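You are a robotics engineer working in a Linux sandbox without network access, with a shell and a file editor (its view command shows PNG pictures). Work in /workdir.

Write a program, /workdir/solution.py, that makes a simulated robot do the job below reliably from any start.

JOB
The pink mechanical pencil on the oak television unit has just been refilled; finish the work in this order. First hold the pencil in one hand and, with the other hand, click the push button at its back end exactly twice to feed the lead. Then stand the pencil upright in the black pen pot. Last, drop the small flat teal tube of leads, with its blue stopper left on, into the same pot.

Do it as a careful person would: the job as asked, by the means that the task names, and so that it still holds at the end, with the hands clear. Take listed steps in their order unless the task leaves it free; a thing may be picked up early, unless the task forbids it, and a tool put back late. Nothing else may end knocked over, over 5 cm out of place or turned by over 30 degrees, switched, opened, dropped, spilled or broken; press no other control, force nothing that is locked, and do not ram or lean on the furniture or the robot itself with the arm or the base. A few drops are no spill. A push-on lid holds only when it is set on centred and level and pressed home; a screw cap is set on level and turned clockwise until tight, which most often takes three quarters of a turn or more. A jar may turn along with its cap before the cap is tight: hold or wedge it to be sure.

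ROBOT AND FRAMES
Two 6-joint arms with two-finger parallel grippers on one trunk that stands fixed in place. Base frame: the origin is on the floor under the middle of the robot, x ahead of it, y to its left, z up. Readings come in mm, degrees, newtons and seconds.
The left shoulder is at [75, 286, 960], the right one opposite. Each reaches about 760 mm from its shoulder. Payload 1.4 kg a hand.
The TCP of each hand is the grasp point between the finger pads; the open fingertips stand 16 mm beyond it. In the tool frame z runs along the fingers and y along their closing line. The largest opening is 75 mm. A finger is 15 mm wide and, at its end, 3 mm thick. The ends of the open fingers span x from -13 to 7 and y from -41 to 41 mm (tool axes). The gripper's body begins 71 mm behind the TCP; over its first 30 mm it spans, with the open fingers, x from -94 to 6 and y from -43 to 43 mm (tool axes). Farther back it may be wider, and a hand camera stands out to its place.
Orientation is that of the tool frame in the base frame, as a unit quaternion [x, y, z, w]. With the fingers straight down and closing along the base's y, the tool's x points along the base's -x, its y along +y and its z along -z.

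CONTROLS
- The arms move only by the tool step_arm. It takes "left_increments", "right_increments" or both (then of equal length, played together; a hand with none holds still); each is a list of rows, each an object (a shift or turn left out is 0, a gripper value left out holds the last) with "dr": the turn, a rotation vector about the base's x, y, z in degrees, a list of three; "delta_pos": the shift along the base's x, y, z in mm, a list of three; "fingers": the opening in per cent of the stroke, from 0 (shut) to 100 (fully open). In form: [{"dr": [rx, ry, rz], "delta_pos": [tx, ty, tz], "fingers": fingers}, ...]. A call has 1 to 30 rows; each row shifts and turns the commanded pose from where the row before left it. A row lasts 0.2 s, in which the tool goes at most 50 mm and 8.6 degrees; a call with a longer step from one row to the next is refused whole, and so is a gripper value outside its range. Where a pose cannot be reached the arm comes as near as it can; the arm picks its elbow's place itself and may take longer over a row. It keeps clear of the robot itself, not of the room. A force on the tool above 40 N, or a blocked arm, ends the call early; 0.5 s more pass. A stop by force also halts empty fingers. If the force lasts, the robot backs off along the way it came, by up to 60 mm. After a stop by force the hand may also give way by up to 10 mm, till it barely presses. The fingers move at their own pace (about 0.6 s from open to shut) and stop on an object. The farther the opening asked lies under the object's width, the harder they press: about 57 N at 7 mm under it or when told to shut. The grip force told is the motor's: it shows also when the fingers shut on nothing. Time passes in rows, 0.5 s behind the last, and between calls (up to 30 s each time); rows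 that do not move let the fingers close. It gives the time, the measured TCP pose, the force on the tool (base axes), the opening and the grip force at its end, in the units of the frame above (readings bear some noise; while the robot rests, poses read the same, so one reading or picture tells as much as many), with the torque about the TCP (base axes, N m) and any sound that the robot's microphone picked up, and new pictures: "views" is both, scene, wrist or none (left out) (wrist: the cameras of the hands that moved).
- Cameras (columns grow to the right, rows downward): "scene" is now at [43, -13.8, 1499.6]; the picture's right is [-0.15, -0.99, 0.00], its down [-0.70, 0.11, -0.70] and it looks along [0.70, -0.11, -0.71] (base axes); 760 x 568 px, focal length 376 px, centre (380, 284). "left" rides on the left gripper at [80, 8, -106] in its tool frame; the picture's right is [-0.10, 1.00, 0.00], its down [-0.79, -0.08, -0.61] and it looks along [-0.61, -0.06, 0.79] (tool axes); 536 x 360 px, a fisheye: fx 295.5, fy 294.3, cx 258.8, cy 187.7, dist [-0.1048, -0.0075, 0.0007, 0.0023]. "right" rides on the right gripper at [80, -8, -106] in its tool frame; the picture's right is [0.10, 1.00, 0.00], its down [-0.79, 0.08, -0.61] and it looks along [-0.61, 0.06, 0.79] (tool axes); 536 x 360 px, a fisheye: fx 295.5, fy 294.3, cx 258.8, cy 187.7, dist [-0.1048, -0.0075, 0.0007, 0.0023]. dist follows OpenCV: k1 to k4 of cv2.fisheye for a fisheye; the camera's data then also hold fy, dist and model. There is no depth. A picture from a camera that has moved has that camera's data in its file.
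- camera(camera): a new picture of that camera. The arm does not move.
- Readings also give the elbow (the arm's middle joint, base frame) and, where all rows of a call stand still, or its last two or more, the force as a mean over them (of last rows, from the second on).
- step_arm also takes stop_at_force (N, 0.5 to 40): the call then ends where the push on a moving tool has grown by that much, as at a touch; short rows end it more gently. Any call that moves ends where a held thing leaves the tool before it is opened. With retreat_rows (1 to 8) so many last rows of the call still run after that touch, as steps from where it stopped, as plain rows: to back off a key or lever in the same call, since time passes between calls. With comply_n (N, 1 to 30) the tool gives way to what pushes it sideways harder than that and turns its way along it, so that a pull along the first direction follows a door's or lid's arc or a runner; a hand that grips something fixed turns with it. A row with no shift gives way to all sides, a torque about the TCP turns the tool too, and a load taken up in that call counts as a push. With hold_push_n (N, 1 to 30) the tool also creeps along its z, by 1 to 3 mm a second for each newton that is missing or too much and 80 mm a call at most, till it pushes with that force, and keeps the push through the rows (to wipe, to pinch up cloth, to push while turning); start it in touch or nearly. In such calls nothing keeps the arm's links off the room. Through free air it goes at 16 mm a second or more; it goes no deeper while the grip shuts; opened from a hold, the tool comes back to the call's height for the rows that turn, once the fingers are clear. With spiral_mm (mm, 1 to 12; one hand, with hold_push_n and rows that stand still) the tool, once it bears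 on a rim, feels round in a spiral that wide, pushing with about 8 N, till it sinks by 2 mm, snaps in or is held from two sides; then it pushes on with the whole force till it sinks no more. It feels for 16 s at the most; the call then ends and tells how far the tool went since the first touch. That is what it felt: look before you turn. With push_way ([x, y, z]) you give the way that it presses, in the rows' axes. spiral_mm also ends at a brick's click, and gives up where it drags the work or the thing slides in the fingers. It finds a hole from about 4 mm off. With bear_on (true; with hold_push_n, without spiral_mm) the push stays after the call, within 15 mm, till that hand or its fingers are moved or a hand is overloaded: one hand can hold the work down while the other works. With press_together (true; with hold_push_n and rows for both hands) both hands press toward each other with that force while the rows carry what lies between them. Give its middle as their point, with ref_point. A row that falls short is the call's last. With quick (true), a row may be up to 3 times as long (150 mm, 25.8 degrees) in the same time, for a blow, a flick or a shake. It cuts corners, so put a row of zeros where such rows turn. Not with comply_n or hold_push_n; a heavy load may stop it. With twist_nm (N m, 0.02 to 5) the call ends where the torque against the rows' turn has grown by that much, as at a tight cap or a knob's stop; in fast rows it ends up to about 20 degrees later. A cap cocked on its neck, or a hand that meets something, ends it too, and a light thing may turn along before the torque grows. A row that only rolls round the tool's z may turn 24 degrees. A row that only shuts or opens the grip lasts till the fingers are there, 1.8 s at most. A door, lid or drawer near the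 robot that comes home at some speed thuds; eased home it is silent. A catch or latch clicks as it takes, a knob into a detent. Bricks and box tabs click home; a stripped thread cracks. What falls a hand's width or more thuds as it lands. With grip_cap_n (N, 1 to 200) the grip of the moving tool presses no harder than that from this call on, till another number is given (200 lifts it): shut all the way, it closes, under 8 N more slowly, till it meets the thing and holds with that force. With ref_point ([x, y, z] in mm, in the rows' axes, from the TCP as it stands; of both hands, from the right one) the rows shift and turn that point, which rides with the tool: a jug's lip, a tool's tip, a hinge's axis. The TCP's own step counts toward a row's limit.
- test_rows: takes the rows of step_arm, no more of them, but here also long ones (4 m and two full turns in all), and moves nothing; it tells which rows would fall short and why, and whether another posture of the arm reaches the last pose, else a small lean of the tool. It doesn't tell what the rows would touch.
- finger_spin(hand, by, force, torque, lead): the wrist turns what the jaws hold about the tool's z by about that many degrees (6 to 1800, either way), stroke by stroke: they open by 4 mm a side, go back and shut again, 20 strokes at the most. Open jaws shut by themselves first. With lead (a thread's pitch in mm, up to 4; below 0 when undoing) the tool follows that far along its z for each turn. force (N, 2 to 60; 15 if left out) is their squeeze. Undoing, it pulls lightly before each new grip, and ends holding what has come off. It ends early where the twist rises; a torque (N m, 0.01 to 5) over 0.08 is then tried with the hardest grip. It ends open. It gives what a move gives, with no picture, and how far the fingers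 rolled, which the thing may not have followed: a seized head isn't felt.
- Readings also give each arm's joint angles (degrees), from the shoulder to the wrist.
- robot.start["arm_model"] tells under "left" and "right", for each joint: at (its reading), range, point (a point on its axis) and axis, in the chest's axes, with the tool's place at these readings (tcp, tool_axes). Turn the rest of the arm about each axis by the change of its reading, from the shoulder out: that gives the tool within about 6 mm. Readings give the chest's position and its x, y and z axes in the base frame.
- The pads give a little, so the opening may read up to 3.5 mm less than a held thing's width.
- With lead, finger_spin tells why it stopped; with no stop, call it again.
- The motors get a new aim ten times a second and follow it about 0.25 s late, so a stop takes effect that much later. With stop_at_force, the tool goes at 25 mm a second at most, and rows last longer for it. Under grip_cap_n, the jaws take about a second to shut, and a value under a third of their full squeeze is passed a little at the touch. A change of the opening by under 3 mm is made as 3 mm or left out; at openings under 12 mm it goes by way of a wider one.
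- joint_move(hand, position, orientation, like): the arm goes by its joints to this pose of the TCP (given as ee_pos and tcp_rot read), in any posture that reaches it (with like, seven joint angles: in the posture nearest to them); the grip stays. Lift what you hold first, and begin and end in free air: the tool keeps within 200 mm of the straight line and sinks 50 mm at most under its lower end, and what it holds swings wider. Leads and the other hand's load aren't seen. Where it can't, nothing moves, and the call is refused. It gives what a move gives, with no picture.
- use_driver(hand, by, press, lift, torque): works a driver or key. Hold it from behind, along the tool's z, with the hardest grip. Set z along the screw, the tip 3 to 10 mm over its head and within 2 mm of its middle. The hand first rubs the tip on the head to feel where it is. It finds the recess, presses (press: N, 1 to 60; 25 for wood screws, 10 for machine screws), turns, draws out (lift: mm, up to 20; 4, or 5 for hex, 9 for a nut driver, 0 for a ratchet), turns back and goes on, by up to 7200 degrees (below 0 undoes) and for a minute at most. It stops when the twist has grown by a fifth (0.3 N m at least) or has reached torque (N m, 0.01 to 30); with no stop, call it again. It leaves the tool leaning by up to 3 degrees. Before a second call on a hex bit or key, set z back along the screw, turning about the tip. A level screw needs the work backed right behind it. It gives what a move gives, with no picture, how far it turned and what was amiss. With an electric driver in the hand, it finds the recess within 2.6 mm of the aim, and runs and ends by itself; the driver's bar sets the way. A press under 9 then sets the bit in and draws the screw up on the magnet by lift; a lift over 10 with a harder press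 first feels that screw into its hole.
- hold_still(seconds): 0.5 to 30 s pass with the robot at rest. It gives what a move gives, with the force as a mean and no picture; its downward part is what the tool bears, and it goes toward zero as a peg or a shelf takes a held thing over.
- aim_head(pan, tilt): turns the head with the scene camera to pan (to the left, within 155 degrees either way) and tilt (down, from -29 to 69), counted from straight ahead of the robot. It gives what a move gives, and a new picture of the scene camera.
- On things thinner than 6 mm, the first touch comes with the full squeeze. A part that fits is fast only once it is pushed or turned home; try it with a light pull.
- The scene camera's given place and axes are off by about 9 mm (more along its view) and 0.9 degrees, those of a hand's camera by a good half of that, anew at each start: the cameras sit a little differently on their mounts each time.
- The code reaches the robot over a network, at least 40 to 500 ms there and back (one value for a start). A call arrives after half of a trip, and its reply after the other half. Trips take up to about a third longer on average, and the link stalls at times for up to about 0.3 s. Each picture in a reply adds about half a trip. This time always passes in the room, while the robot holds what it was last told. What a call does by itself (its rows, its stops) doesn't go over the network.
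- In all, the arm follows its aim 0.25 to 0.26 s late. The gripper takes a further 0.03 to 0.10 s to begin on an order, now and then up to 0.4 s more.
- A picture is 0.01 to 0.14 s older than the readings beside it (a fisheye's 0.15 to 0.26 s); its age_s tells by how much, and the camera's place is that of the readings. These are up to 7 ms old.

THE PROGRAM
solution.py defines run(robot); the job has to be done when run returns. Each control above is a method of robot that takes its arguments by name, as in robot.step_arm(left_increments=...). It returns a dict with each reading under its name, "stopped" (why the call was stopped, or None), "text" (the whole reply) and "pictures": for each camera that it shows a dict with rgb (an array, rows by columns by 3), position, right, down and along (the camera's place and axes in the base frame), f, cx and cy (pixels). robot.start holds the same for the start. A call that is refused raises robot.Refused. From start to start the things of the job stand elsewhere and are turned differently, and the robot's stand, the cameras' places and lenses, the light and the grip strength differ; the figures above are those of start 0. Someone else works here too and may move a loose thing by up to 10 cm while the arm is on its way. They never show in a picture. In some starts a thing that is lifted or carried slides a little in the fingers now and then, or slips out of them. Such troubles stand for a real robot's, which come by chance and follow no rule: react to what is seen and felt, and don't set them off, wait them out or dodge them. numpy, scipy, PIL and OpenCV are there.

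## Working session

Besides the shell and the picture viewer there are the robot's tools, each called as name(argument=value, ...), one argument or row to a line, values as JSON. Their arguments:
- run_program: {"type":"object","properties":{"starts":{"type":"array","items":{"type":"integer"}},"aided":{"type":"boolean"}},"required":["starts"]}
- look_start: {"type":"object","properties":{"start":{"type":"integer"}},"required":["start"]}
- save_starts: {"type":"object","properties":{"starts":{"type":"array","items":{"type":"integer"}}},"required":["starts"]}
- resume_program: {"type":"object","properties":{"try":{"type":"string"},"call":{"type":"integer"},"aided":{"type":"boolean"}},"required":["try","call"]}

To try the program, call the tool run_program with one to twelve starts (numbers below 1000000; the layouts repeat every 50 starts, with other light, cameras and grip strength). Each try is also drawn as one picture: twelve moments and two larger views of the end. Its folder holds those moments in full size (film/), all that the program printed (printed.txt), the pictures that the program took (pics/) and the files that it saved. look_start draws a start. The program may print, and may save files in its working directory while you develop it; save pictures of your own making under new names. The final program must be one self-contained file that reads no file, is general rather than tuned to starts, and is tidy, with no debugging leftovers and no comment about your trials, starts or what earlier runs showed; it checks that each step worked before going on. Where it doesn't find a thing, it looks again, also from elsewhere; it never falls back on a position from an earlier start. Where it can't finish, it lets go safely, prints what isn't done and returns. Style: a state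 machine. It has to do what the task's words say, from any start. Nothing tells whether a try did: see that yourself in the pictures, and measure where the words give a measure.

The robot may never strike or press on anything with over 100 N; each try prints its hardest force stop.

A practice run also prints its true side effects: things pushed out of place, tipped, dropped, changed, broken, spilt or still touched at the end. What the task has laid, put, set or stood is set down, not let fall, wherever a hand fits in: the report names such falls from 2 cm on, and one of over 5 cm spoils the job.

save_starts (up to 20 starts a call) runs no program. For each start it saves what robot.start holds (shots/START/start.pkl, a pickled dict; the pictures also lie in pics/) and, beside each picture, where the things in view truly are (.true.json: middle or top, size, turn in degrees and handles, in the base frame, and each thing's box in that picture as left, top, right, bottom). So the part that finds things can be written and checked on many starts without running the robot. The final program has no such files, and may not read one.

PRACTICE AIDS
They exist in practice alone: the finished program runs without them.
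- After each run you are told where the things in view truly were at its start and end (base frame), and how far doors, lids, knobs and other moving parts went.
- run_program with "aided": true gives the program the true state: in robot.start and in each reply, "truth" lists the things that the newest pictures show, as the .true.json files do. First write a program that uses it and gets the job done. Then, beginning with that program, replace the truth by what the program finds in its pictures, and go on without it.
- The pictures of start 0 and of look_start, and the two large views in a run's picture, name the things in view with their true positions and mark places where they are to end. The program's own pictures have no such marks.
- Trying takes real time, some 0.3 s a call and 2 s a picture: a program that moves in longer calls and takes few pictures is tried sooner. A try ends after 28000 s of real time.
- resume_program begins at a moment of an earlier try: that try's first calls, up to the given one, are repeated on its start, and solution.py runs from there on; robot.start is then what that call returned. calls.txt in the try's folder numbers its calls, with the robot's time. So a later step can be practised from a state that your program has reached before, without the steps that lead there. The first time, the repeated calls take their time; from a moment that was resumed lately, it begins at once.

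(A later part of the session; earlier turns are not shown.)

```bash
cd /workdir && cp solution.py final_v4.py && sed -n 1,480p solution.py
```

```text
"""Click the pink pencil twice, stand it in the pen pot, then drop the tube of leads in too.

The right hand picks the pencil up and the left one clicks it with the side of its shut
fingers.  The left hand, which alone reaches the pot, then takes the pencil over and stands it
in, point down, and fetches the tube.  The joint readings are a few degrees off the truth, so
every close approach is steered by the camera of the hand that makes it; each of these cameras
is first calibrated on the outline of its own fingers.  Clicks are counted by their sound.

Lengths are in mm and angles in degrees.  Places along the pencil count from the end of its
button, places along the tube from the end of its stopper.
"""
import contextlib
import functools
import itertools
from dataclasses import dataclass, replace

import cv2
import numpy as np
from scipy.spatial import cKDTree
from scipy.spatial.transform import Rotation

UP = np.array([0.0, 0.0, 1.0])
TOP_Z = 710.0            # height of the television unit; every grasp feels for it anew
POT_RADIUS = 40.0
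POT_HEIGHT = 98.0
POT_FLOOR = 4.0
STROKE = 75.0            # widest opening of the fingers
EMPTY = 3.0              # fingers that have shut farther than this hold nothing
LIGHT_GRIP, TUBE_GRIP, FULL_GRIP = 6, 25, 200       # limits of the fingers' force, in newtons
CAMERA = np.array([80.0, 0.0, -106.0])      # where a hand carries its camera
CLICKS = 2


# ---------------------------------------------------------------------------------- geometry

def unit(vector):
    vector = np.asarray(vector, float)
    return vector / np.maximum(np.linalg.norm(vector, axis=-1, keepdims=True), 1e-9)


def turn(axis, degrees):
    """Rotation matrix about a unit axis."""
    x, y, z = axis
    cross = np.array([[0, -z, y], [z, 0, -x], [-y, x, 0]])
    angle = np.radians(degrees)
    return np.eye(3) + np.sin(angle) * cross + (1 - np.cos(angle)) * cross @ cross


def turn_vector(matrix):
    return Rotation.from_matrix(matrix).as_rotvec(degrees=True)


def heading(azimuth, elevation=0.0):
    a, e = np.radians([azimuth, elevation])
    return np.array([np.cos(e) * np.cos(a), np.cos(e) * np.sin(a), np.sin(e)])


def azimuth_of(vector):
    return np.degrees(np.arctan2(vector[1], vector[0]))


def angle_between(a, b):
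    return np.degrees(np.arccos(np.clip(unit(a) @ unit(b), -1, 1)))


def axes_from(z, x):
    """Axes with z as given and x as near to the given one as can be."""
    z = unit(z)
    x = unit(x - z * np.dot(x, z))
    return np.column_stack([x, np.cross(z, x), z])


def aligning(own_way, way, fingers):
    """Tool axes that turn the tool's `own_way` into `way`, with z nearest to `fingers`."""
    return axes_from(way, fingers) @ axes_from(own_way, UP).T


@dataclass
class Pose:
    place: np.ndarray
    axes: np.ndarray

    @staticmethod
    def putting(local, at, axes):
        """The pose with these axes that has its own point `local` at the place `at`."""
        return Pose(at - axes @ np.asarray(local, float), axes)

    def outer(self, local):
        return self.place + np.asarray(local, float) @ self.axes.T

    def inner(self, point):
        return (point - self.place) @ self.axes

    def shifted(self, by):
        return Pose(self.place + by, self.axes)

    def backed(self, distance):
        return self.shifted(-distance * self.axes[:, 2])

    def toward(self, other, share):
        step = Rotation.from_rotvec(share * turn_vector(other.axes @ self.axes.T), degrees=True)
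        return Pose(self.place + share * (other.place - self.place), step.as_matrix() @ self.axes)


@dataclass
class Rod:
    """The axis of a long thing: its back end and the way to its other end."""
    end: np.ndarray
    way: np.ndarray

    @staticmethod
    def through(point, mark, way):
        return Rod(point - mark * way, way)

    def at(self, mark):
        return self.end + np.multiply.outer(mark, self.way)

    def mark_of(self, point):
        return (point - self.end) @ self.way

    def agrees(self, other, distance):
        """Whether the other rod points the same way and lies within this distance, from above."""
        apart = np.linalg.norm((self.at(40) - other.at(40))[:2])
        return apart < distance and angle_between(self.way, other.way) < 15

    def shifted(self, by):
        return Rod(self.end + by, self.way)

    def into(self, pose):
        return Rod(pose.inner(self.end), self.way @ pose.axes)

    def out_of(self, pose):
        return Rod(pose.outer(self.end), pose.axes @ self.way)


# ------------------------------------------------------------------------------------- robot

class Trouble(Exception):
    """A step did not work; the job has to take stock before it goes on."""


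class Link:
    """Passes calls to the robot, and keeps the newest readings and all sounds heard."""

    def __init__(self, robot):
        self.robot = robot
        self.readings = dict(robot.start)
        self.sounds = ""

    def call(self, control, **arguments):
        try:
            reply = getattr(self.robot, control)(**arguments)
        except self.robot.Refused as refusal:
            raise Trouble(f"{control} was refused: {refusal}") from refusal
        self.readings.update(reply)
        self.sounds += f" {reply.get('heard', '')}"
        return reply

    def clicks(self):
        return self.sounds.count("click")

    def stopper_loose(self):
        return self.sounds.rfind("pop") > self.sounds.rfind("snap")

    def picture(self, camera):
        return self.call("camera", camera=camera)["pictures"][camera]


def box_points(*spans, step=16):
    ticks = [np.linspace(low, high, 2 + int(abs(high - low) / step)) for low, high in spans]
    return np.stack(np.meshgrid(*ticks), -1).reshape(-1, 3)


@functools.lru_cache(maxsize=None)
def hand_points(gap):
    """Points that outline the fingers, the gripper's body, the wrist and the camera."""
    parts = [box_points((-94, 6), (-45, 45), (-100, -68), step=25),
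             box_points((-72, -14), (-30, 30), (-215, -100), step=30),
             box_points((-14, 65), (-6, 6), (-128, -114), step=25),
             box_points((65, 98), (-22, 22), (-130, -95), step=20)]
    for z, back, thickness in ((16, -11, 3), (4, -18, 5), (-10, -28, 9), (-28, -43, 14),
                               (-47, -60, 20)):
        parts += [[(x, side * (gap / 2 + thickness), z) for x in (back, back / 2, 7)]
                  for side in (-1, 1)]
    return np.vstack(parts)


class Arm:
    JOINTS = [0, 1, 3, 4, 5, 6]                             # the readings that are real joints
    LAG = np.array([0.17, 0.62, 0.45, 0.38, 0.30, 0.33])    # how far each trails in friction
    WORKING = np.array([30.0, 50, 80, 20, 90, 0])

    def __init__(self, link, side):
        self.link, self.side = link, side
        start = link.robot.start
        model = start["arm_model"][side]
        chest = Pose(np.array(start["chest position"]), np.array(start["chest axes"]).T)
        self.zero = np.array(model["at"])[self.JOINTS]
        self.pivots = chest.outer(np.array(model["point"])[self.JOINTS])
        self.hinges = unit(np.array(model["axis"])[self.JOINTS]) @ chest.axes.T
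        tool = np.array(model["tool_axes"])
        self.home = Pose(chest.outer(model["tcp"]), chest.axes @ axes_from(tool[2], tool[0]))
        self.limits = np.array(model["range"], float)[self.JOINTS]
        self.limits[2, 0] = 9           # a nearly straight elbow steers badly,
        self.limits[4] = 12, 168        # and so does a wrist that lies along its pitch axis
        self.aim = self.joints()        # the joint angles last commanded
        self.held = None                # what the fingers hold, a Held
        self.mount_error = np.zeros(3)  # from its camera's true place to the given one
        self.offset = np.zeros(3)       # from where the survey saw a thing to where this hand did

    def pose(self):
        readings = self.link.readings
        return Pose(np.array(readings[f"{self.side}_ee_pos"], float),
                    Rotation.from_quat(readings[f"{self.side}_tcp_rot"]).as_matrix())

    def joints(self):
        read = np.array(self.link.readings[f"{self.side}_joint angles"])[self.JOINTS]
        solved = self.solve(self.pose(), read)
        return read if solved is None else solved

    def gap(self):
        return self.link.readings[f"{self.side}_finger_gap"]

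    def chain(self, joints):
        """The tool's pose, and a point on the axis and the axis of every joint."""
        axes, shift, pivots, hinges = np.eye(3), np.zeros(3), [], []
        for pivot, hinge, angle in zip(self.pivots, self.hinges, joints - self.zero):
            pivots.append(axes @ pivot + shift)
            hinges.append(axes @ hinge)
            axes = axes @ turn(hinge, angle)
            shift = pivots[-1] - axes @ pivot
        tool = Pose(axes @ self.home.place + shift, axes @ self.home.axes)
        return tool, np.array(pivots), np.array(hinges)

    def forward(self, joints):
        return self.chain(joints)[0]

    def solve(self, pose, seed=None):
        """Joint angles for a pose, or None where it is out of reach."""
        joints = np.array(self.WORKING if seed is None else seed, float)
        for _ in range(30):
            tool, pivots, hinges = self.chain(joints)
            miss = np.r_[pose.place - tool.place,
                         200 * np.radians(turn_vector(pose.axes @ tool.axes.T))]
            if np.linalg.norm(miss) < 0.05:
                return joints
            slope = np.vstack([np.cross(hinges, tool.place - pivots).T, 200 * hinges.T])
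            step = np.degrees(np.linalg.solve(slope.T @ slope + 20 * np.eye(6), slope.T @ miss))
            joints = joints + step * min(1, 25 / np.abs(step).max())
            joints = np.clip(joints, self.limits[:, 0] - 10, self.limits[:, 1] + 10)
        return None

    def leeway(self, joints):
        """Degrees left to the nearest end of a joint's range."""
        if joints is None:
            return -np.inf
        return min((joints - self.limits[:, 0]).min(), (self.limits[:, 1] - joints).min())

    def outline(self, pose):
        """Points that outline the hand and what it holds."""
        points = hand_points(round(self.gap()))
        if self.held:
            points = np.vstack([points, self.held.rod.at(np.linspace(0, self.held.kind.length, 8))])
        return pose.outer(points)

    def play(self, rows, settle, **options):
        rows = rows + [{"delta_pos": [0, 0, 0]}] * settle
        for first in range(0, len(rows), 30):
            options[f"{self.side}_increments"] = rows[first:first + 30]
            reply = self.link.call("step_arm", **options)
            if reply["stopped"]:
                self.link.call("hold_still", seconds=0.5)
                self.aim = self.joints()
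                raise Trouble(f"the {self.side} arm was stopped: {reply['stopped']}")
        if self.held and self.gap() < EMPTY:
            raise Trouble(f"the {self.held.kind.name} slipped out of the {self.side} hand")

    def command(self, aims, opening=None, settle=2):
        """Send these joint angles as rows, one after the other."""
        poses = [self.forward(joints) for joints in [self.aim, *aims]]
        rows = []
        for before, after in zip(poses, poses[1:]):
            shift, twist = after.place - before.place, turn_vector(after.axes @ before.axes.T)
            parts = int(max(np.linalg.norm(shift) / 48, np.linalg.norm(twist) / 8.3)) + 1
            row = {"delta_pos": (shift / parts).tolist(), "dr": (twist / parts).tolist()}
            rows += [row] * parts
        if opening is not None:
            rows[0] = dict(rows[0], fingers=100 * opening / STROKE)
        self.aim = aims[-1]
        self.play(rows, settle)

    def follow(self, path, opening=None):
        """Go through free air along a path of joint angles, leading each joint by its lag."""
        lead = np.clip(self.aim - path[0], -self.LAG, self.LAG)
        aims = []
        for before, after in zip(path, path[1:]):
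            lead = np.clip(lead + 12 * (after - before), -self.LAG, self.LAG)
            aims.append(after + lead)
        self.command(aims, opening)
        reached = self.joints()
        self.aim = np.clip(self.aim, reached - self.LAG - 0.4, reached + self.LAG + 0.4)

    def shares(self, length, angle, pace):
        """Shares of a way, row by row, that start and stop softly."""
        count = int(max(length / pace, 4.5 * angle / pace) + 3)
        return 0.5 - 0.5 * np.cos(np.linspace(0, np.pi, count + 1))

    def straight_path(self, goal, pace):
        start, path = self.pose(), [self.joints()]
        angle = np.linalg.norm(turn_vector(goal.axes @ start.axes.T))
        for share in self.shares(np.linalg.norm(goal.place - start.place), angle, pace)[1:]:
            path.append(self.solve(start.toward(goal, share), path[-1]))
            if self.leeway(path[-1]) < 0:
                raise Trouble(f"the {self.side} arm cannot follow a straight line there")
        return path

    def slide(self, goal, pace=12, opening=None, within=3.0):
        """Go straight to a pose, and correct what friction has left over."""
        for _ in range(3):
            self.follow(self.straight_path(goal, pace), opening)
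            if np.linalg.norm(self.pose().place - goal.place) < within:
                break

    def swing(self, goal, opening=None):
        """Go to a set of joint angles with all joints in step."""
        start = self.joints()
        poses = [self.forward(start + share * (goal - start)) for share in np.linspace(0, 1, 9)]
        length = sum(np.linalg.norm(b.place - a.place) for a, b in zip(poses, poses[1:]))
        angle = max(np.abs(goal - start).max(),
                    np.linalg.norm(turn_vector(poses[-1].axes @ poses[0].axes.T)))
        shares = self.shares(length, angle, 20 if self.held else 28)
        self.follow([start + share * (goal - start) for share in shares], opening)
        if np.linalg.norm(self.pose().place - poses[-1].place) > 30:
            self.aim = self.joints()
            raise Trouble(f"the {self.side} arm did not get where it was sent")

    def push(self, by, pace=4, opening=None, settle=1):
        """Shift the commanded pose whatever is in the way; the soft joints make a light push."""
        start, aims = self.forward(self.aim), [self.aim]
        count = int(np.linalg.norm(by) / pace) + 1
        for step in range(1, count + 1):
            aims.append(self.solve(start.shifted(by * step / count), aims[-1]))
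            if self.leeway(aims[-1]) < 0:
                raise Trouble(f"the {self.side} arm cannot push that far")
        self.command(aims[1:], opening, settle)

    def trailing(self):
        """How far the commanded place lies beyond the measured one."""
        return self.forward(self.aim).place - self.pose().place

    def slack(self):
        """How far the hand trails its command, by friction alone, on its way down."""
        joints = self.joints()
        lower = self.solve(self.pose().shifted(-3 * UP), joints)
        ahead = joints if lower is None else joints + self.LAG * np.sign(lower - joints)
        return max(self.forward(joints).place[2] - self.forward(ahead).place[2], 6)

    def relax(self, keep=0.0):
        """Push with only this share of what friction holds, so that the hand does not spring."""
        joints, lag = self.joints(), keep * self.LAG
        self.command([np.clip(self.aim, joints - lag, joints + lag)], settle=1)

    def set_fingers(self, opening, force=FULL_GRIP):
        self.play([{"fingers": 100 * opening / STROKE}], settle=3, grip_cap_n=force)

    def grips(self):
        return EMPTY < self.gap() < 15


# ------------------------------------------------------------------------------------- sight

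def ramp(values, low, high):
    return np.clip((values - low) / (high - low), 0, 1)


class View:
    """A picture, its camera, and the colour maps in which the things stand out."""

    def __init__(self, picture):
        self.camera = Pose(np.array(picture["position"], float),
                           np.column_stack([picture["right"], picture["down"], picture["along"]]))
        self.focal = np.array([picture["f"], picture.get("fy", picture["f"])])
        self.centre = np.array([picture["cx"], picture["cy"]])
        angles = np.linspace(0, 1.35, 400)
        if picture.get("model") == "fisheye":
            radii = angles * np.polyval([*picture["dist"][::-1], 1], angles ** 2)
        else:
            radii = np.tan(angles)
        self.lens = angles, radii

        smooth = cv2.GaussianBlur(picture["rgb"].astype(np.float32), (0, 0), 0.7)
        red, green, blue = np.log(smooth + 8).transpose(2, 0, 1)
        magenta = red + blue - 2 * green
        wood = (red - blue > 0.6) & (magenta < -0.2)
        shade = np.percentile(red[wood] if wood.sum() > 2000 else red, 60) - red
        self.maps = {
            "magenta": ramp(magenta, 0.3, 1.1) * ramp(red - green, 0.1, 0.4),
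            "pink": ramp(magenta, -0.2, 0.3) * ramp(red - green, 0.03, 0.18),
            "blue": ramp(blue - red, 0.2, 1.0),
            "teal": ramp(green - red, -0.25, 0.15),
            "green": cv2.GaussianBlur(green - red, (0, 0), 1.7),
            "wood": wood.astype(np.float32),
            "dark": ramp(shade, -0.1, 0.9),
            "black": ramp(shade, 0.2, 0.7) * ramp(blue - red, -0.8, -0.25),
        }

    def pixels(self, points):
        local = self.camera.inner(points)
        across = np.hypot(local[..., 0], local[..., 1]) + 1e-9
        radius = np.interp(np.arctan2(across, local[..., 2]), *self.lens, right=99)
        return self.centre + self.focal * local[..., :2] * (radius / across)[..., None]

    def rays(self, pixels):
        flat = (pixels - self.centre) / self.focal
        angle = np.interp(np.linalg.norm(flat, axis=-1), *self.lens[::-1])[..., None]
        return np.concatenate([unit(flat) * np.sin(angle), np.cos(angle)], -1) @ self.camera.axes.T

    def sample(self, colour, points):
        """The map's values at an array of rows of points; NaN outside the picture."""
        return cv2.remap(self.maps[colour], self.pixels(points).astype(np.float32), None,
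                         cv2.INTER_LINEAR, borderValue=np.nan)


@dataclass
class Edge:
    """Pairs of points just inside and just outside the border of a coloured part.

    The points are given as: along the thing's axis, sideways as the camera sees it, and
    toward the camera.
    """
    colour: str
    weight: float
    inside: np.ndarray
    outside: np.ndarray

    @staticmethod
    def across(colour, weight, border, outward, steps):
        return Edge(colour, weight, np.vstack([border - step * outward for step in steps]),
                    np.vstack([border + step * outward for step in steps]))

    @staticmethod
    def flanks(colour, weight, first, last, radius):
        sides = np.repeat([[0, -1, 0], [0, 1, 0]], 6, axis=0)
        border = np.outer(np.tile(np.linspace(first, last, 6), 2), [1, 0, 0]) + radius * sides
        return Edge.across(colour, weight, border, sides, (1.5, 4))

    @staticmethod
    def end(colour, weight, mark, facing, height):
        border = np.array([[mark, side, height] for side in (-2, 0, 2)])
        return Edge.across(colour, weight, border, np.array([facing, 0, 0]), (1.2, 2.5, 5))

    @staticmethod
    def circle(colour, weight, mark, radius, steps):
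        angles = np.radians(np.arange(7.5, 360, 15))
        spokes = np.column_stack([0 * angles, np.sin(angles), np.cos(angles)])
        outward = unit(spokes + np.outer(np.cos(angles), [2, 0, 0]))
        return Edge.across(colour, weight, radius * spokes + [mark, 0, 0], outward, steps)

    @staticmethod
    def ring(colour, weight, mark, radius, width):
        middle = Edge.circle(colour, weight, mark, radius, (0, 0))
        beside = Edge.circle(colour, weight, mark, radius, (-width, width))
        return Edge(colour, weight, middle.inside, beside.outside)


@dataclass(eq=False)
class Kind:
    name: str
    length: float
    radius: float
    beacons: tuple          # colour and mark of the patches that a search starts from
    edges: tuple
    least_match: float
    release: float = 0      # how far the fingers open to let it go in the pot

    def match(self, view, middles, ways):
        """How well the picture shows this thing at each of the given poses, from 0 to 1."""
        sideways = unit(np.cross(ways, view.camera.place - middles))
        frames = np.stack([ways, sideways, np.cross(sideways, ways)], axis=1)
        ends = (middles - ways * self.length / 2)[:, None]
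```

run_program(
  starts=[720000,721001,722002,723003,724004,725005,726006,727007,728008,729009,730010,731011],
)

```text
start 720000: the program ran to its end; ended at 284 s after 132 calls; force stops 0; side effects: none; picture: runs/058_start720000/film.png
truly, at the start (base frame, mm): mechanical pencil middle [500.0, -161.0, 716.0], turned 0.0 degrees; pen pot middle [614.0, 230.0, 759.0], turned -87.0 degrees; lead tube middle [500.0, 14.0, 713.0], turned 0.0 degrees
truly, at the end (base frame, mm): mechanical pencil middle [628.0, 259.0, 773.0], turned 176.0 degrees; pen pot middle [620.0, 237.0, 759.0], turned -83.0 degrees; lead tube middle [621.0, 235.0, 733.0], turned -97.0 degrees; pen middle [400.0, 750.0, 715.0], turned -90.0 degrees; pen middle [500.0, 750.0, 715.0], turned -90.0 degrees; lead tube cap middle [590.0, 239.0, 719.0], turned -97.0 degrees; top grey drawer middle [471.0, 640.0, 549.0], slid to 0.0 (shut 0.0, open 400.0); eraser middle [550.0, 880.0, 716.0], turned -75.0 degrees
truly, parts that move: top grey drawer slides from 0 (shut) to 400 (open) mm: 0 at the start, 0 to 0 on the way, 0 at the end; pink pencil button slides from 0 (shut) to 3 (open) mm: -0 at the start, -0 to 3 on the way, -0 at the end; wood door turns from 0 (shut) to 100 (open) degrees: 0 at the start, 0 to 0 on the way, 0 at the end
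The job is done.

start 721001: the program ran to its end; ended at 270 s after 134 calls; force stops 0; side effects: none; picture: runs/058_start721001/film.png
truly, at the start (base frame, mm): mechanical pencil middle [450.0, -111.0, 716.0], turned 0.0 degrees; pen pot middle [584.0, 273.0, 759.0], turned -78.0 degrees; lead tube middle [450.0, 64.0, 713.0], turned 0.0 degrees
truly, at the end (base frame, mm): mechanical pencil middle [591.0, 303.0, 773.0], turned 170.0 degrees; pink pencil button middle [593.0, 317.0, 840.0], slid to -0.0 (shut 0.0, open 3.0); pen pot middle [590.0, 280.0, 759.0], turned -78.0 degrees; lead tube middle [592.0, 280.0, 734.0], turned -70.0 degrees; lead tube cap middle [563.0, 270.0, 719.0], turned -70.0 degrees; pen middle [450.0, 800.0, 715.0], turned -90.0 degrees; top grey drawer middle [421.0, 690.0, 549.0], slid to 0.0 (shut 0.0, open 400.0)
truly, parts that move: top grey drawer slides from 0 (shut) to 400 (open) mm: 0 at the start, 0 to 0 on the way, 0 at the end; pink pencil button slides from 0 (shut) to 3 (open) mm: -0 at the start, -0 to 3 on the way, -0 at the end; wood door turns from 0 (shut) to 100 (open) degrees: 0 at the start, 0 to 0 on the way, 0 at the end
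The job is done.

start 722002: the program ran to its end; ended at 263 s after 127 calls; force stops 0; side effects: none; picture: runs/058_start722002/film.png
truly, at the start (base frame, mm): mechanical pencil middle [500.0, -111.0, 716.0], turned 0.0 degrees; pen pot middle [576.0, 231.0, 759.0], turned 84.0 degrees; lead tube middle [500.0, 64.0, 713.0], turned 0.0 degrees
truly, at the end (base frame, mm): mechanical pencil middle [583.0, 256.0, 774.0], turned 180.0 degrees; pink pencil button middle [586.0, 269.0, 840.0], slid to -0.0 (shut 0.0, open 3.0); pen pot middle [580.0, 232.0, 759.0], turned 85.0 degrees; lead tube middle [582.0, 231.0, 733.0], turned -81.0 degrees; pen middle [400.0, 800.0, 715.0], turned -90.0 degrees; lead tube cap middle [551.0, 226.0, 719.0], turned -81.0 degrees; pen middle [500.0, 800.0, 715.0], turned -90.0 degrees; top grey drawer middle [471.0, 690.0, 549.0], slid to 0.0 (shut 0.0, open 400.0)
truly, parts that move: top grey drawer slides from 0 (shut) to 400 (open) mm: 0 at the start, 0 to 0 on the way, 0 at the end; pink pencil button slides from 0 (shut) to 3 (open) mm: -0 at the start, -0 to 3 on the way, -0 at the end; wood door turns from 0 (shut) to 100 (open) degrees: 0 at the start, 0 to 0 on the way, 0 at the end
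The job is done.

start 723003: the program ran to its end; ended at 263 s after 133 calls; force stops 0; side effects: none; picture: runs/058_start723003/film.png
truly, at the start (base frame, mm): mechanical pencil middle [500.0, -111.0, 716.0], turned 0.0 degrees; pen pot middle [602.0, 270.0, 759.0], turned -168.0 degrees; lead tube middle [500.0, 64.0, 713.0], turned 0.0 degrees
truly, at the end (base frame, mm): mechanical pencil middle [610.0, 301.0, 774.0], turned -172.0 degrees; pink pencil button middle [610.0, 314.0, 840.0], slid to -0.0 (shut 0.0, open 3.0); pen pot middle [604.0, 278.0, 759.0], turned -171.0 degrees; lead tube middle [606.0, 277.0, 733.0], turned -94.0 degrees; lead tube cap middle [575.0, 279.0, 719.0], turned -94.0 degrees; pen middle [400.0, 800.0, 715.0], turned -90.0 degrees; pen middle [500.0, 800.0, 715.0], turned -90.0 degrees; top grey drawer middle [471.0, 690.0, 549.0], slid to 0.0 (shut 0.0, open 400.0)
truly, parts that move: top grey drawer slides from 0 (shut) to 400 (open) mm: 0 at the start, 0 to 0 on the way, 0 at the end; pink pencil button slides from 0 (shut) to 3 (open) mm: -0 at the start, -0 to 3 on the way, -0 at the end; wood door turns from 0 (shut) to 100 (open) degrees: 0 at the start, 0 to 0 on the way, 0 at the end
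The job is done.

start 724004: the program ran to its end; ended at 289 s after 139 calls; force stops 0; side effects: none; picture: runs/058_start724004/film.png
truly, at the start (base frame, mm): mechanical pencil middle [550.0, -61.0, 716.0], turned 0.0 degrees; pen pot middle [682.0, 286.0, 759.0], turned 52.0 degrees; lead tube middle [550.0, 114.0, 713.0], turned 0.0 degrees
truly, at the end (base frame, mm): mechanical pencil middle [682.0, 310.0, 773.0], turned 173.0 degrees; pink pencil button middle [679.0, 325.0, 839.0], slid to -0.0 (shut 0.0, open 3.0); pen pot middle [685.0, 288.0, 759.0], turned 52.0 degrees; lead tube middle [686.0, 288.0, 732.0], turned -82.0 degrees; lead tube cap middle [655.0, 283.0, 719.0], turned -82.0 degrees; top grey drawer middle [521.0, 740.0, 549.0], slid to 0.0 (shut 0.0, open 400.0); pen middle [550.0, 850.0, 715.0], turned -90.0 degrees
truly, parts that move: top grey drawer slides from 0 (shut) to 400 (open) mm: 0 at the start, 0 to 0 on the way, 0 at the end; pink pencil button slides from 0 (shut) to 3 (open) mm: -0 at the start, -0 to 3 on the way, -0 at the end; wood door turns from 0 (shut) to 100 (open) degrees: 0 at the start, 0 to 0 on the way, 0 at the end
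The job is done.

start 725005: the program ran to its end; ended at 264 s after 129 calls; force stops 0; side effects: none; picture: runs/058_start725005/film.png
truly, at the start (base frame, mm): mechanical pencil middle [500.0, -111.0, 716.0], turned 0.0 degrees; pen pot middle [563.0, 200.0, 759.0], turned -148.0 degrees; lead tube middle [500.0, 65.0, 713.0], turned 0.0 degrees; lead tube cap middle [500.0, 30.0, 713.0], turned 0.0 degrees
truly, at the end (base frame, mm): mechanical pencil middle [576.0, 227.0, 773.0], turned 149.0 degrees; pink pencil button middle [580.0, 241.0, 840.0], slid to -0.0 (shut 0.0, open 3.0); pen pot middle [567.0, 206.0, 759.0], turned -148.0 degrees; lead tube middle [565.0, 204.0, 731.0], turned 106.0 degrees; pen middle [400.0, 800.0, 715.0], turned -90.0 degrees; pen middle [500.0, 800.0, 715.0], turned -90.0 degrees; top grey drawer middle [471.0, 690.0, 549.0], slid to 0.0 (shut 0.0, open 400.0)
truly, parts that move: top grey drawer slides from 0 (shut) to 400 (open) mm: 0 at the start, 0 to 0 on the way, 0 at the end; pink pencil button slides from 0 (shut) to 3 (open) mm: -0 at the start, -0 to 3 on the way, -0 at the end; wood door turns from 0 (shut) to 100 (open) degrees: 0 at the start, 0 to 0 on the way, 0 at the end
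The job is done.

start 726006: the program ran to its end; ended at 384 s after 196 calls; force stops 0; side effects: none; picture: runs/058_start726006/film.png
truly, at the start (base frame, mm): mechanical pencil middle [550.0, -111.0, 716.0], turned 0.0 degrees; pen pot middle [637.0, 151.0, 759.0], turned -175.0 degrees; lead tube middle [550.0, 64.0, 713.0], turned 0.0 degrees
truly, at the end (base frame, mm): mechanical pencil middle [651.0, 172.0, 773.0], turned 174.0 degrees; pink pencil button middle [655.0, 188.0, 839.0], slid to -0.0 (shut 0.0, open 3.0); pen pot middle [641.0, 152.0, 759.0], turned -173.0 degrees; lead tube middle [643.0, 150.0, 732.0], turned -98.0 degrees; pen middle [450.0, 800.0, 715.0], turned -90.0 degrees; pen middle [550.0, 800.0, 715.0], turned -90.0 degrees; top grey drawer middle [521.0, 690.0, 549.0], slid to 0.0 (shut 0.0, open 400.0); lead tube cap middle [612.0, 155.0, 719.0], turned -98.0 degrees
truly, parts that move: top grey drawer slides from 0 (shut) to 400 (open) mm: 0 at the start, 0 to 0 on the way, 0 at the end; pink pencil button slides from 0 (shut) to 3 (open) mm: -0 at the start, -0 to 3 on the way, -0 at the end; wood door turns from 0 (shut) to 100 (open) degrees: 0 at the start, 0 to 0 on the way, 0 at the end
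The job is done.

start 727007: the program ran to its end; ended at 326 s after 156 calls; force stops 0; side effects: none; picture: runs/058_start727007/film.png
truly, at the start (base frame, mm): mechanical pencil middle [500.0, -111.0, 716.0], turned 0.0 degrees; pen pot middle [594.0, 281.0, 759.0], turned -171.0 degrees; lead tube middle [500.0, 64.0, 713.0], turned 0.0 degrees
truly, at the end (base frame, mm): mechanical pencil middle [605.0, 307.0, 773.0], turned 169.0 degrees; pink pencil button middle [610.0, 323.0, 839.0], slid to -0.0 (shut 0.0, open 3.0); pen pot middle [598.0, 285.0, 759.0], turned -168.0 degrees; lead tube middle [599.0, 285.0, 732.0], turned -93.0 degrees; lead tube cap middle [568.0, 287.0, 719.0], turned -93.0 degrees; pen middle [400.0, 800.0, 715.0], turned -90.0 degrees; pen middle [500.0, 800.0, 715.0], turned -90.0 degrees; top grey drawer middle [471.0, 690.0, 549.0], slid to 0.0 (shut 0.0, open 400.0)
truly, parts that move: top grey drawer slides from 0 (shut) to 400 (open) mm: 0 at the start, 0 to 0 on the way, 0 at the end; pink pencil button slides from 0 (shut) to 3 (open) mm: -0 at the start, -0 to 3 on the way, -0 at the end; wood door turns from 0 (shut) to 100 (open) degrees: 0 at the start, 0 to 0 on the way, 0 at the end
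The job is done.

start 728008: the program ran to its end; ended at 279 s after 130 calls; force stops 0; side effects: none; picture: runs/058_start728008/film.png
truly, at the start (base frame, mm): mechanical pencil middle [550.0, -111.0, 716.0], turned 0.0 degrees; pen pot middle [639.0, 108.0, 759.0], turned 123.0 degrees; lead tube middle [550.0, 64.0, 713.0], turned 0.0 degrees
truly, at the end (base frame, mm): mechanical pencil middle [634.0, 138.0, 773.0], turned -170.0 degrees; pink pencil button middle [634.0, 153.0, 840.0], slid to -0.0 (shut 0.0, open 3.0); pen pot middle [637.0, 115.0, 759.0], turned 121.0 degrees; lead tube middle [638.0, 114.0, 734.0], turned -99.0 degrees; pen middle [450.0, 800.0, 715.0], turned -90.0 degrees; pen middle [550.0, 800.0, 715.0], turned -90.0 degrees; top grey drawer middle [521.0, 690.0, 549.0], slid to 0.0 (shut 0.0, open 400.0)
truly, parts that move: top grey drawer slides from 0 (shut) to 400 (open) mm: 0 at the start, 0 to 0 on the way, 0 at the end; pink pencil button slides from 0 (shut) to 3 (open) mm: -0 at the start, -0 to 3 on the way, -0 at the end; wood door turns from 0 (shut) to 100 (open) degrees: 0 at the start, 0 to 0 on the way, 0 at the end
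The job is done.

start 729009: the program ran to its end; ended at 298 s after 127 calls; force stops 0; side effects: none; picture: runs/058_start729009/film.png
truly, at the start (base frame, mm): mechanical pencil middle [500.0, -111.0, 716.0], turned 0.0 degrees; pen pot middle [601.0, 265.0, 759.0], turned 91.0 degrees; lead tube middle [500.0, 64.0, 713.0], turned 0.0 degrees
truly, at the end (base frame, mm): mechanical pencil middle [614.0, 291.0, 774.0], turned -180.0 degrees; pink pencil button middle [615.0, 305.0, 840.0], slid to -0.0 (shut 0.0, open 3.0); pen pot middle [604.0, 269.0, 759.0], turned 92.0 degrees; lead tube middle [618.0, 262.0, 750.0], turned -94.0 degrees; lead tube cap middle [601.0, 263.0, 720.0], turned -94.0 degrees; pen middle [400.0, 800.0, 715.0], turned -90.0 degrees; pen middle [500.0, 800.0, 715.0], turned -90.0 degrees; top grey drawer middle [471.0, 690.0, 549.0], slid to 0.0 (shut 0.0, open 400.0)
truly, parts that move: top grey drawer slides from 0 (shut) to 400 (open) mm: 0 at the start, 0 to 0 on the way, 0 at the end; pink pencil button slides from 0 (shut) to 3 (open) mm: -0 at the start, -0 to 3 on the way, -0 at the end; wood door turns from 0 (shut) to 100 (open) degrees: 0 at the start, 0 to 0 on the way, 0 at the end
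The job is done.

start 730010: the program ran to its end; ended at 286 s after 141 calls; force stops 0; side effects: none; picture: runs/058_start730010/film.png
truly, at the start (base frame, mm): mechanical pencil middle [500.0, -61.0, 716.0], turned 0.0 degrees; pen pot middle [560.0, 256.0, 759.0], turned 44.0 degrees; lead tube middle [500.0, 114.0, 713.0], turned 0.0 degrees
truly, at the end (base frame, mm): mechanical pencil middle [565.0, 281.0, 773.0], turned 160.0 degrees; pink pencil button middle [567.0, 296.0, 839.0], slid to -0.0 (shut 0.0, open 3.0); pen pot middle [563.0, 258.0, 759.0], turned 43.0 degrees; lead tube middle [561.0, 255.0, 731.0], turned 88.0 degrees; lead tube cap middle [593.0, 254.0, 744.0], turned 88.0 degrees; pen middle [500.0, 850.0, 715.0], turned -90.0 degrees; top grey drawer middle [471.0, 740.0, 549.0], slid to 0.0 (shut 0.0, open 400.0)
truly, parts that move: top grey drawer slides from 0 (shut) to 400 (open) mm: 0 at the start, 0 to 0 on the way, 0 at the end; pink pencil button slides from 0 (shut) to 3 (open) mm: -0 at the start, -0 to 3 on the way, -0 at the end; wood door turns from 0 (shut) to 100 (open) degrees: 0 at the start, 0 to 0 on the way, 0 at the end
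The job is done.

start 731011: the program ran to its end; ended at 273 s after 138 calls; force stops 0; side effects: none; picture: runs/058_start731011/film.png
truly, at the start (base frame, mm): mechanical pencil middle [500.0, -161.0, 716.0], turned 0.0 degrees; pen pot middle [638.0, 212.0, 759.0], turned -140.0 degrees; lead tube middle [500.0, 14.0, 713.0], turned 0.0 degrees
truly, at the end (base frame, mm): mechanical pencil middle [648.0, 234.0, 773.0], turned 180.0 degrees; pink pencil button middle [652.0, 250.0, 839.0], slid to -0.0 (shut 0.0, open 3.0); pen pot middle [639.0, 213.0, 759.0], turned -141.0 degrees; lead tube middle [641.0, 212.0, 732.0], turned -96.0 degrees; pen middle [400.0, 750.0, 715.0], turned -90.0 degrees; pen middle [500.0, 750.0, 715.0], turned -90.0 degrees; top grey drawer middle [471.0, 640.0, 549.0], slid to 0.0 (shut 0.0, open 400.0); lead tube cap middle [610.0, 215.0, 719.0], turned -96.0 degrees; eraser middle [550.0, 880.0, 716.0], turned -75.0 degrees
truly, parts that move: top grey drawer slides from 0 (shut) to 400 (open) mm: 0 at the start, 0 to 0 on the way, 0 at the end; pink pencil button slides from 0 (shut) to 3 (open) mm: -0 at the start, -0 to 3 on the way, -0 at the end; wood door turns from 0 (shut) to 100 (open) degrees: 0 at the start, 0 to 0 on the way, 0 at the end
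The job is done.
```

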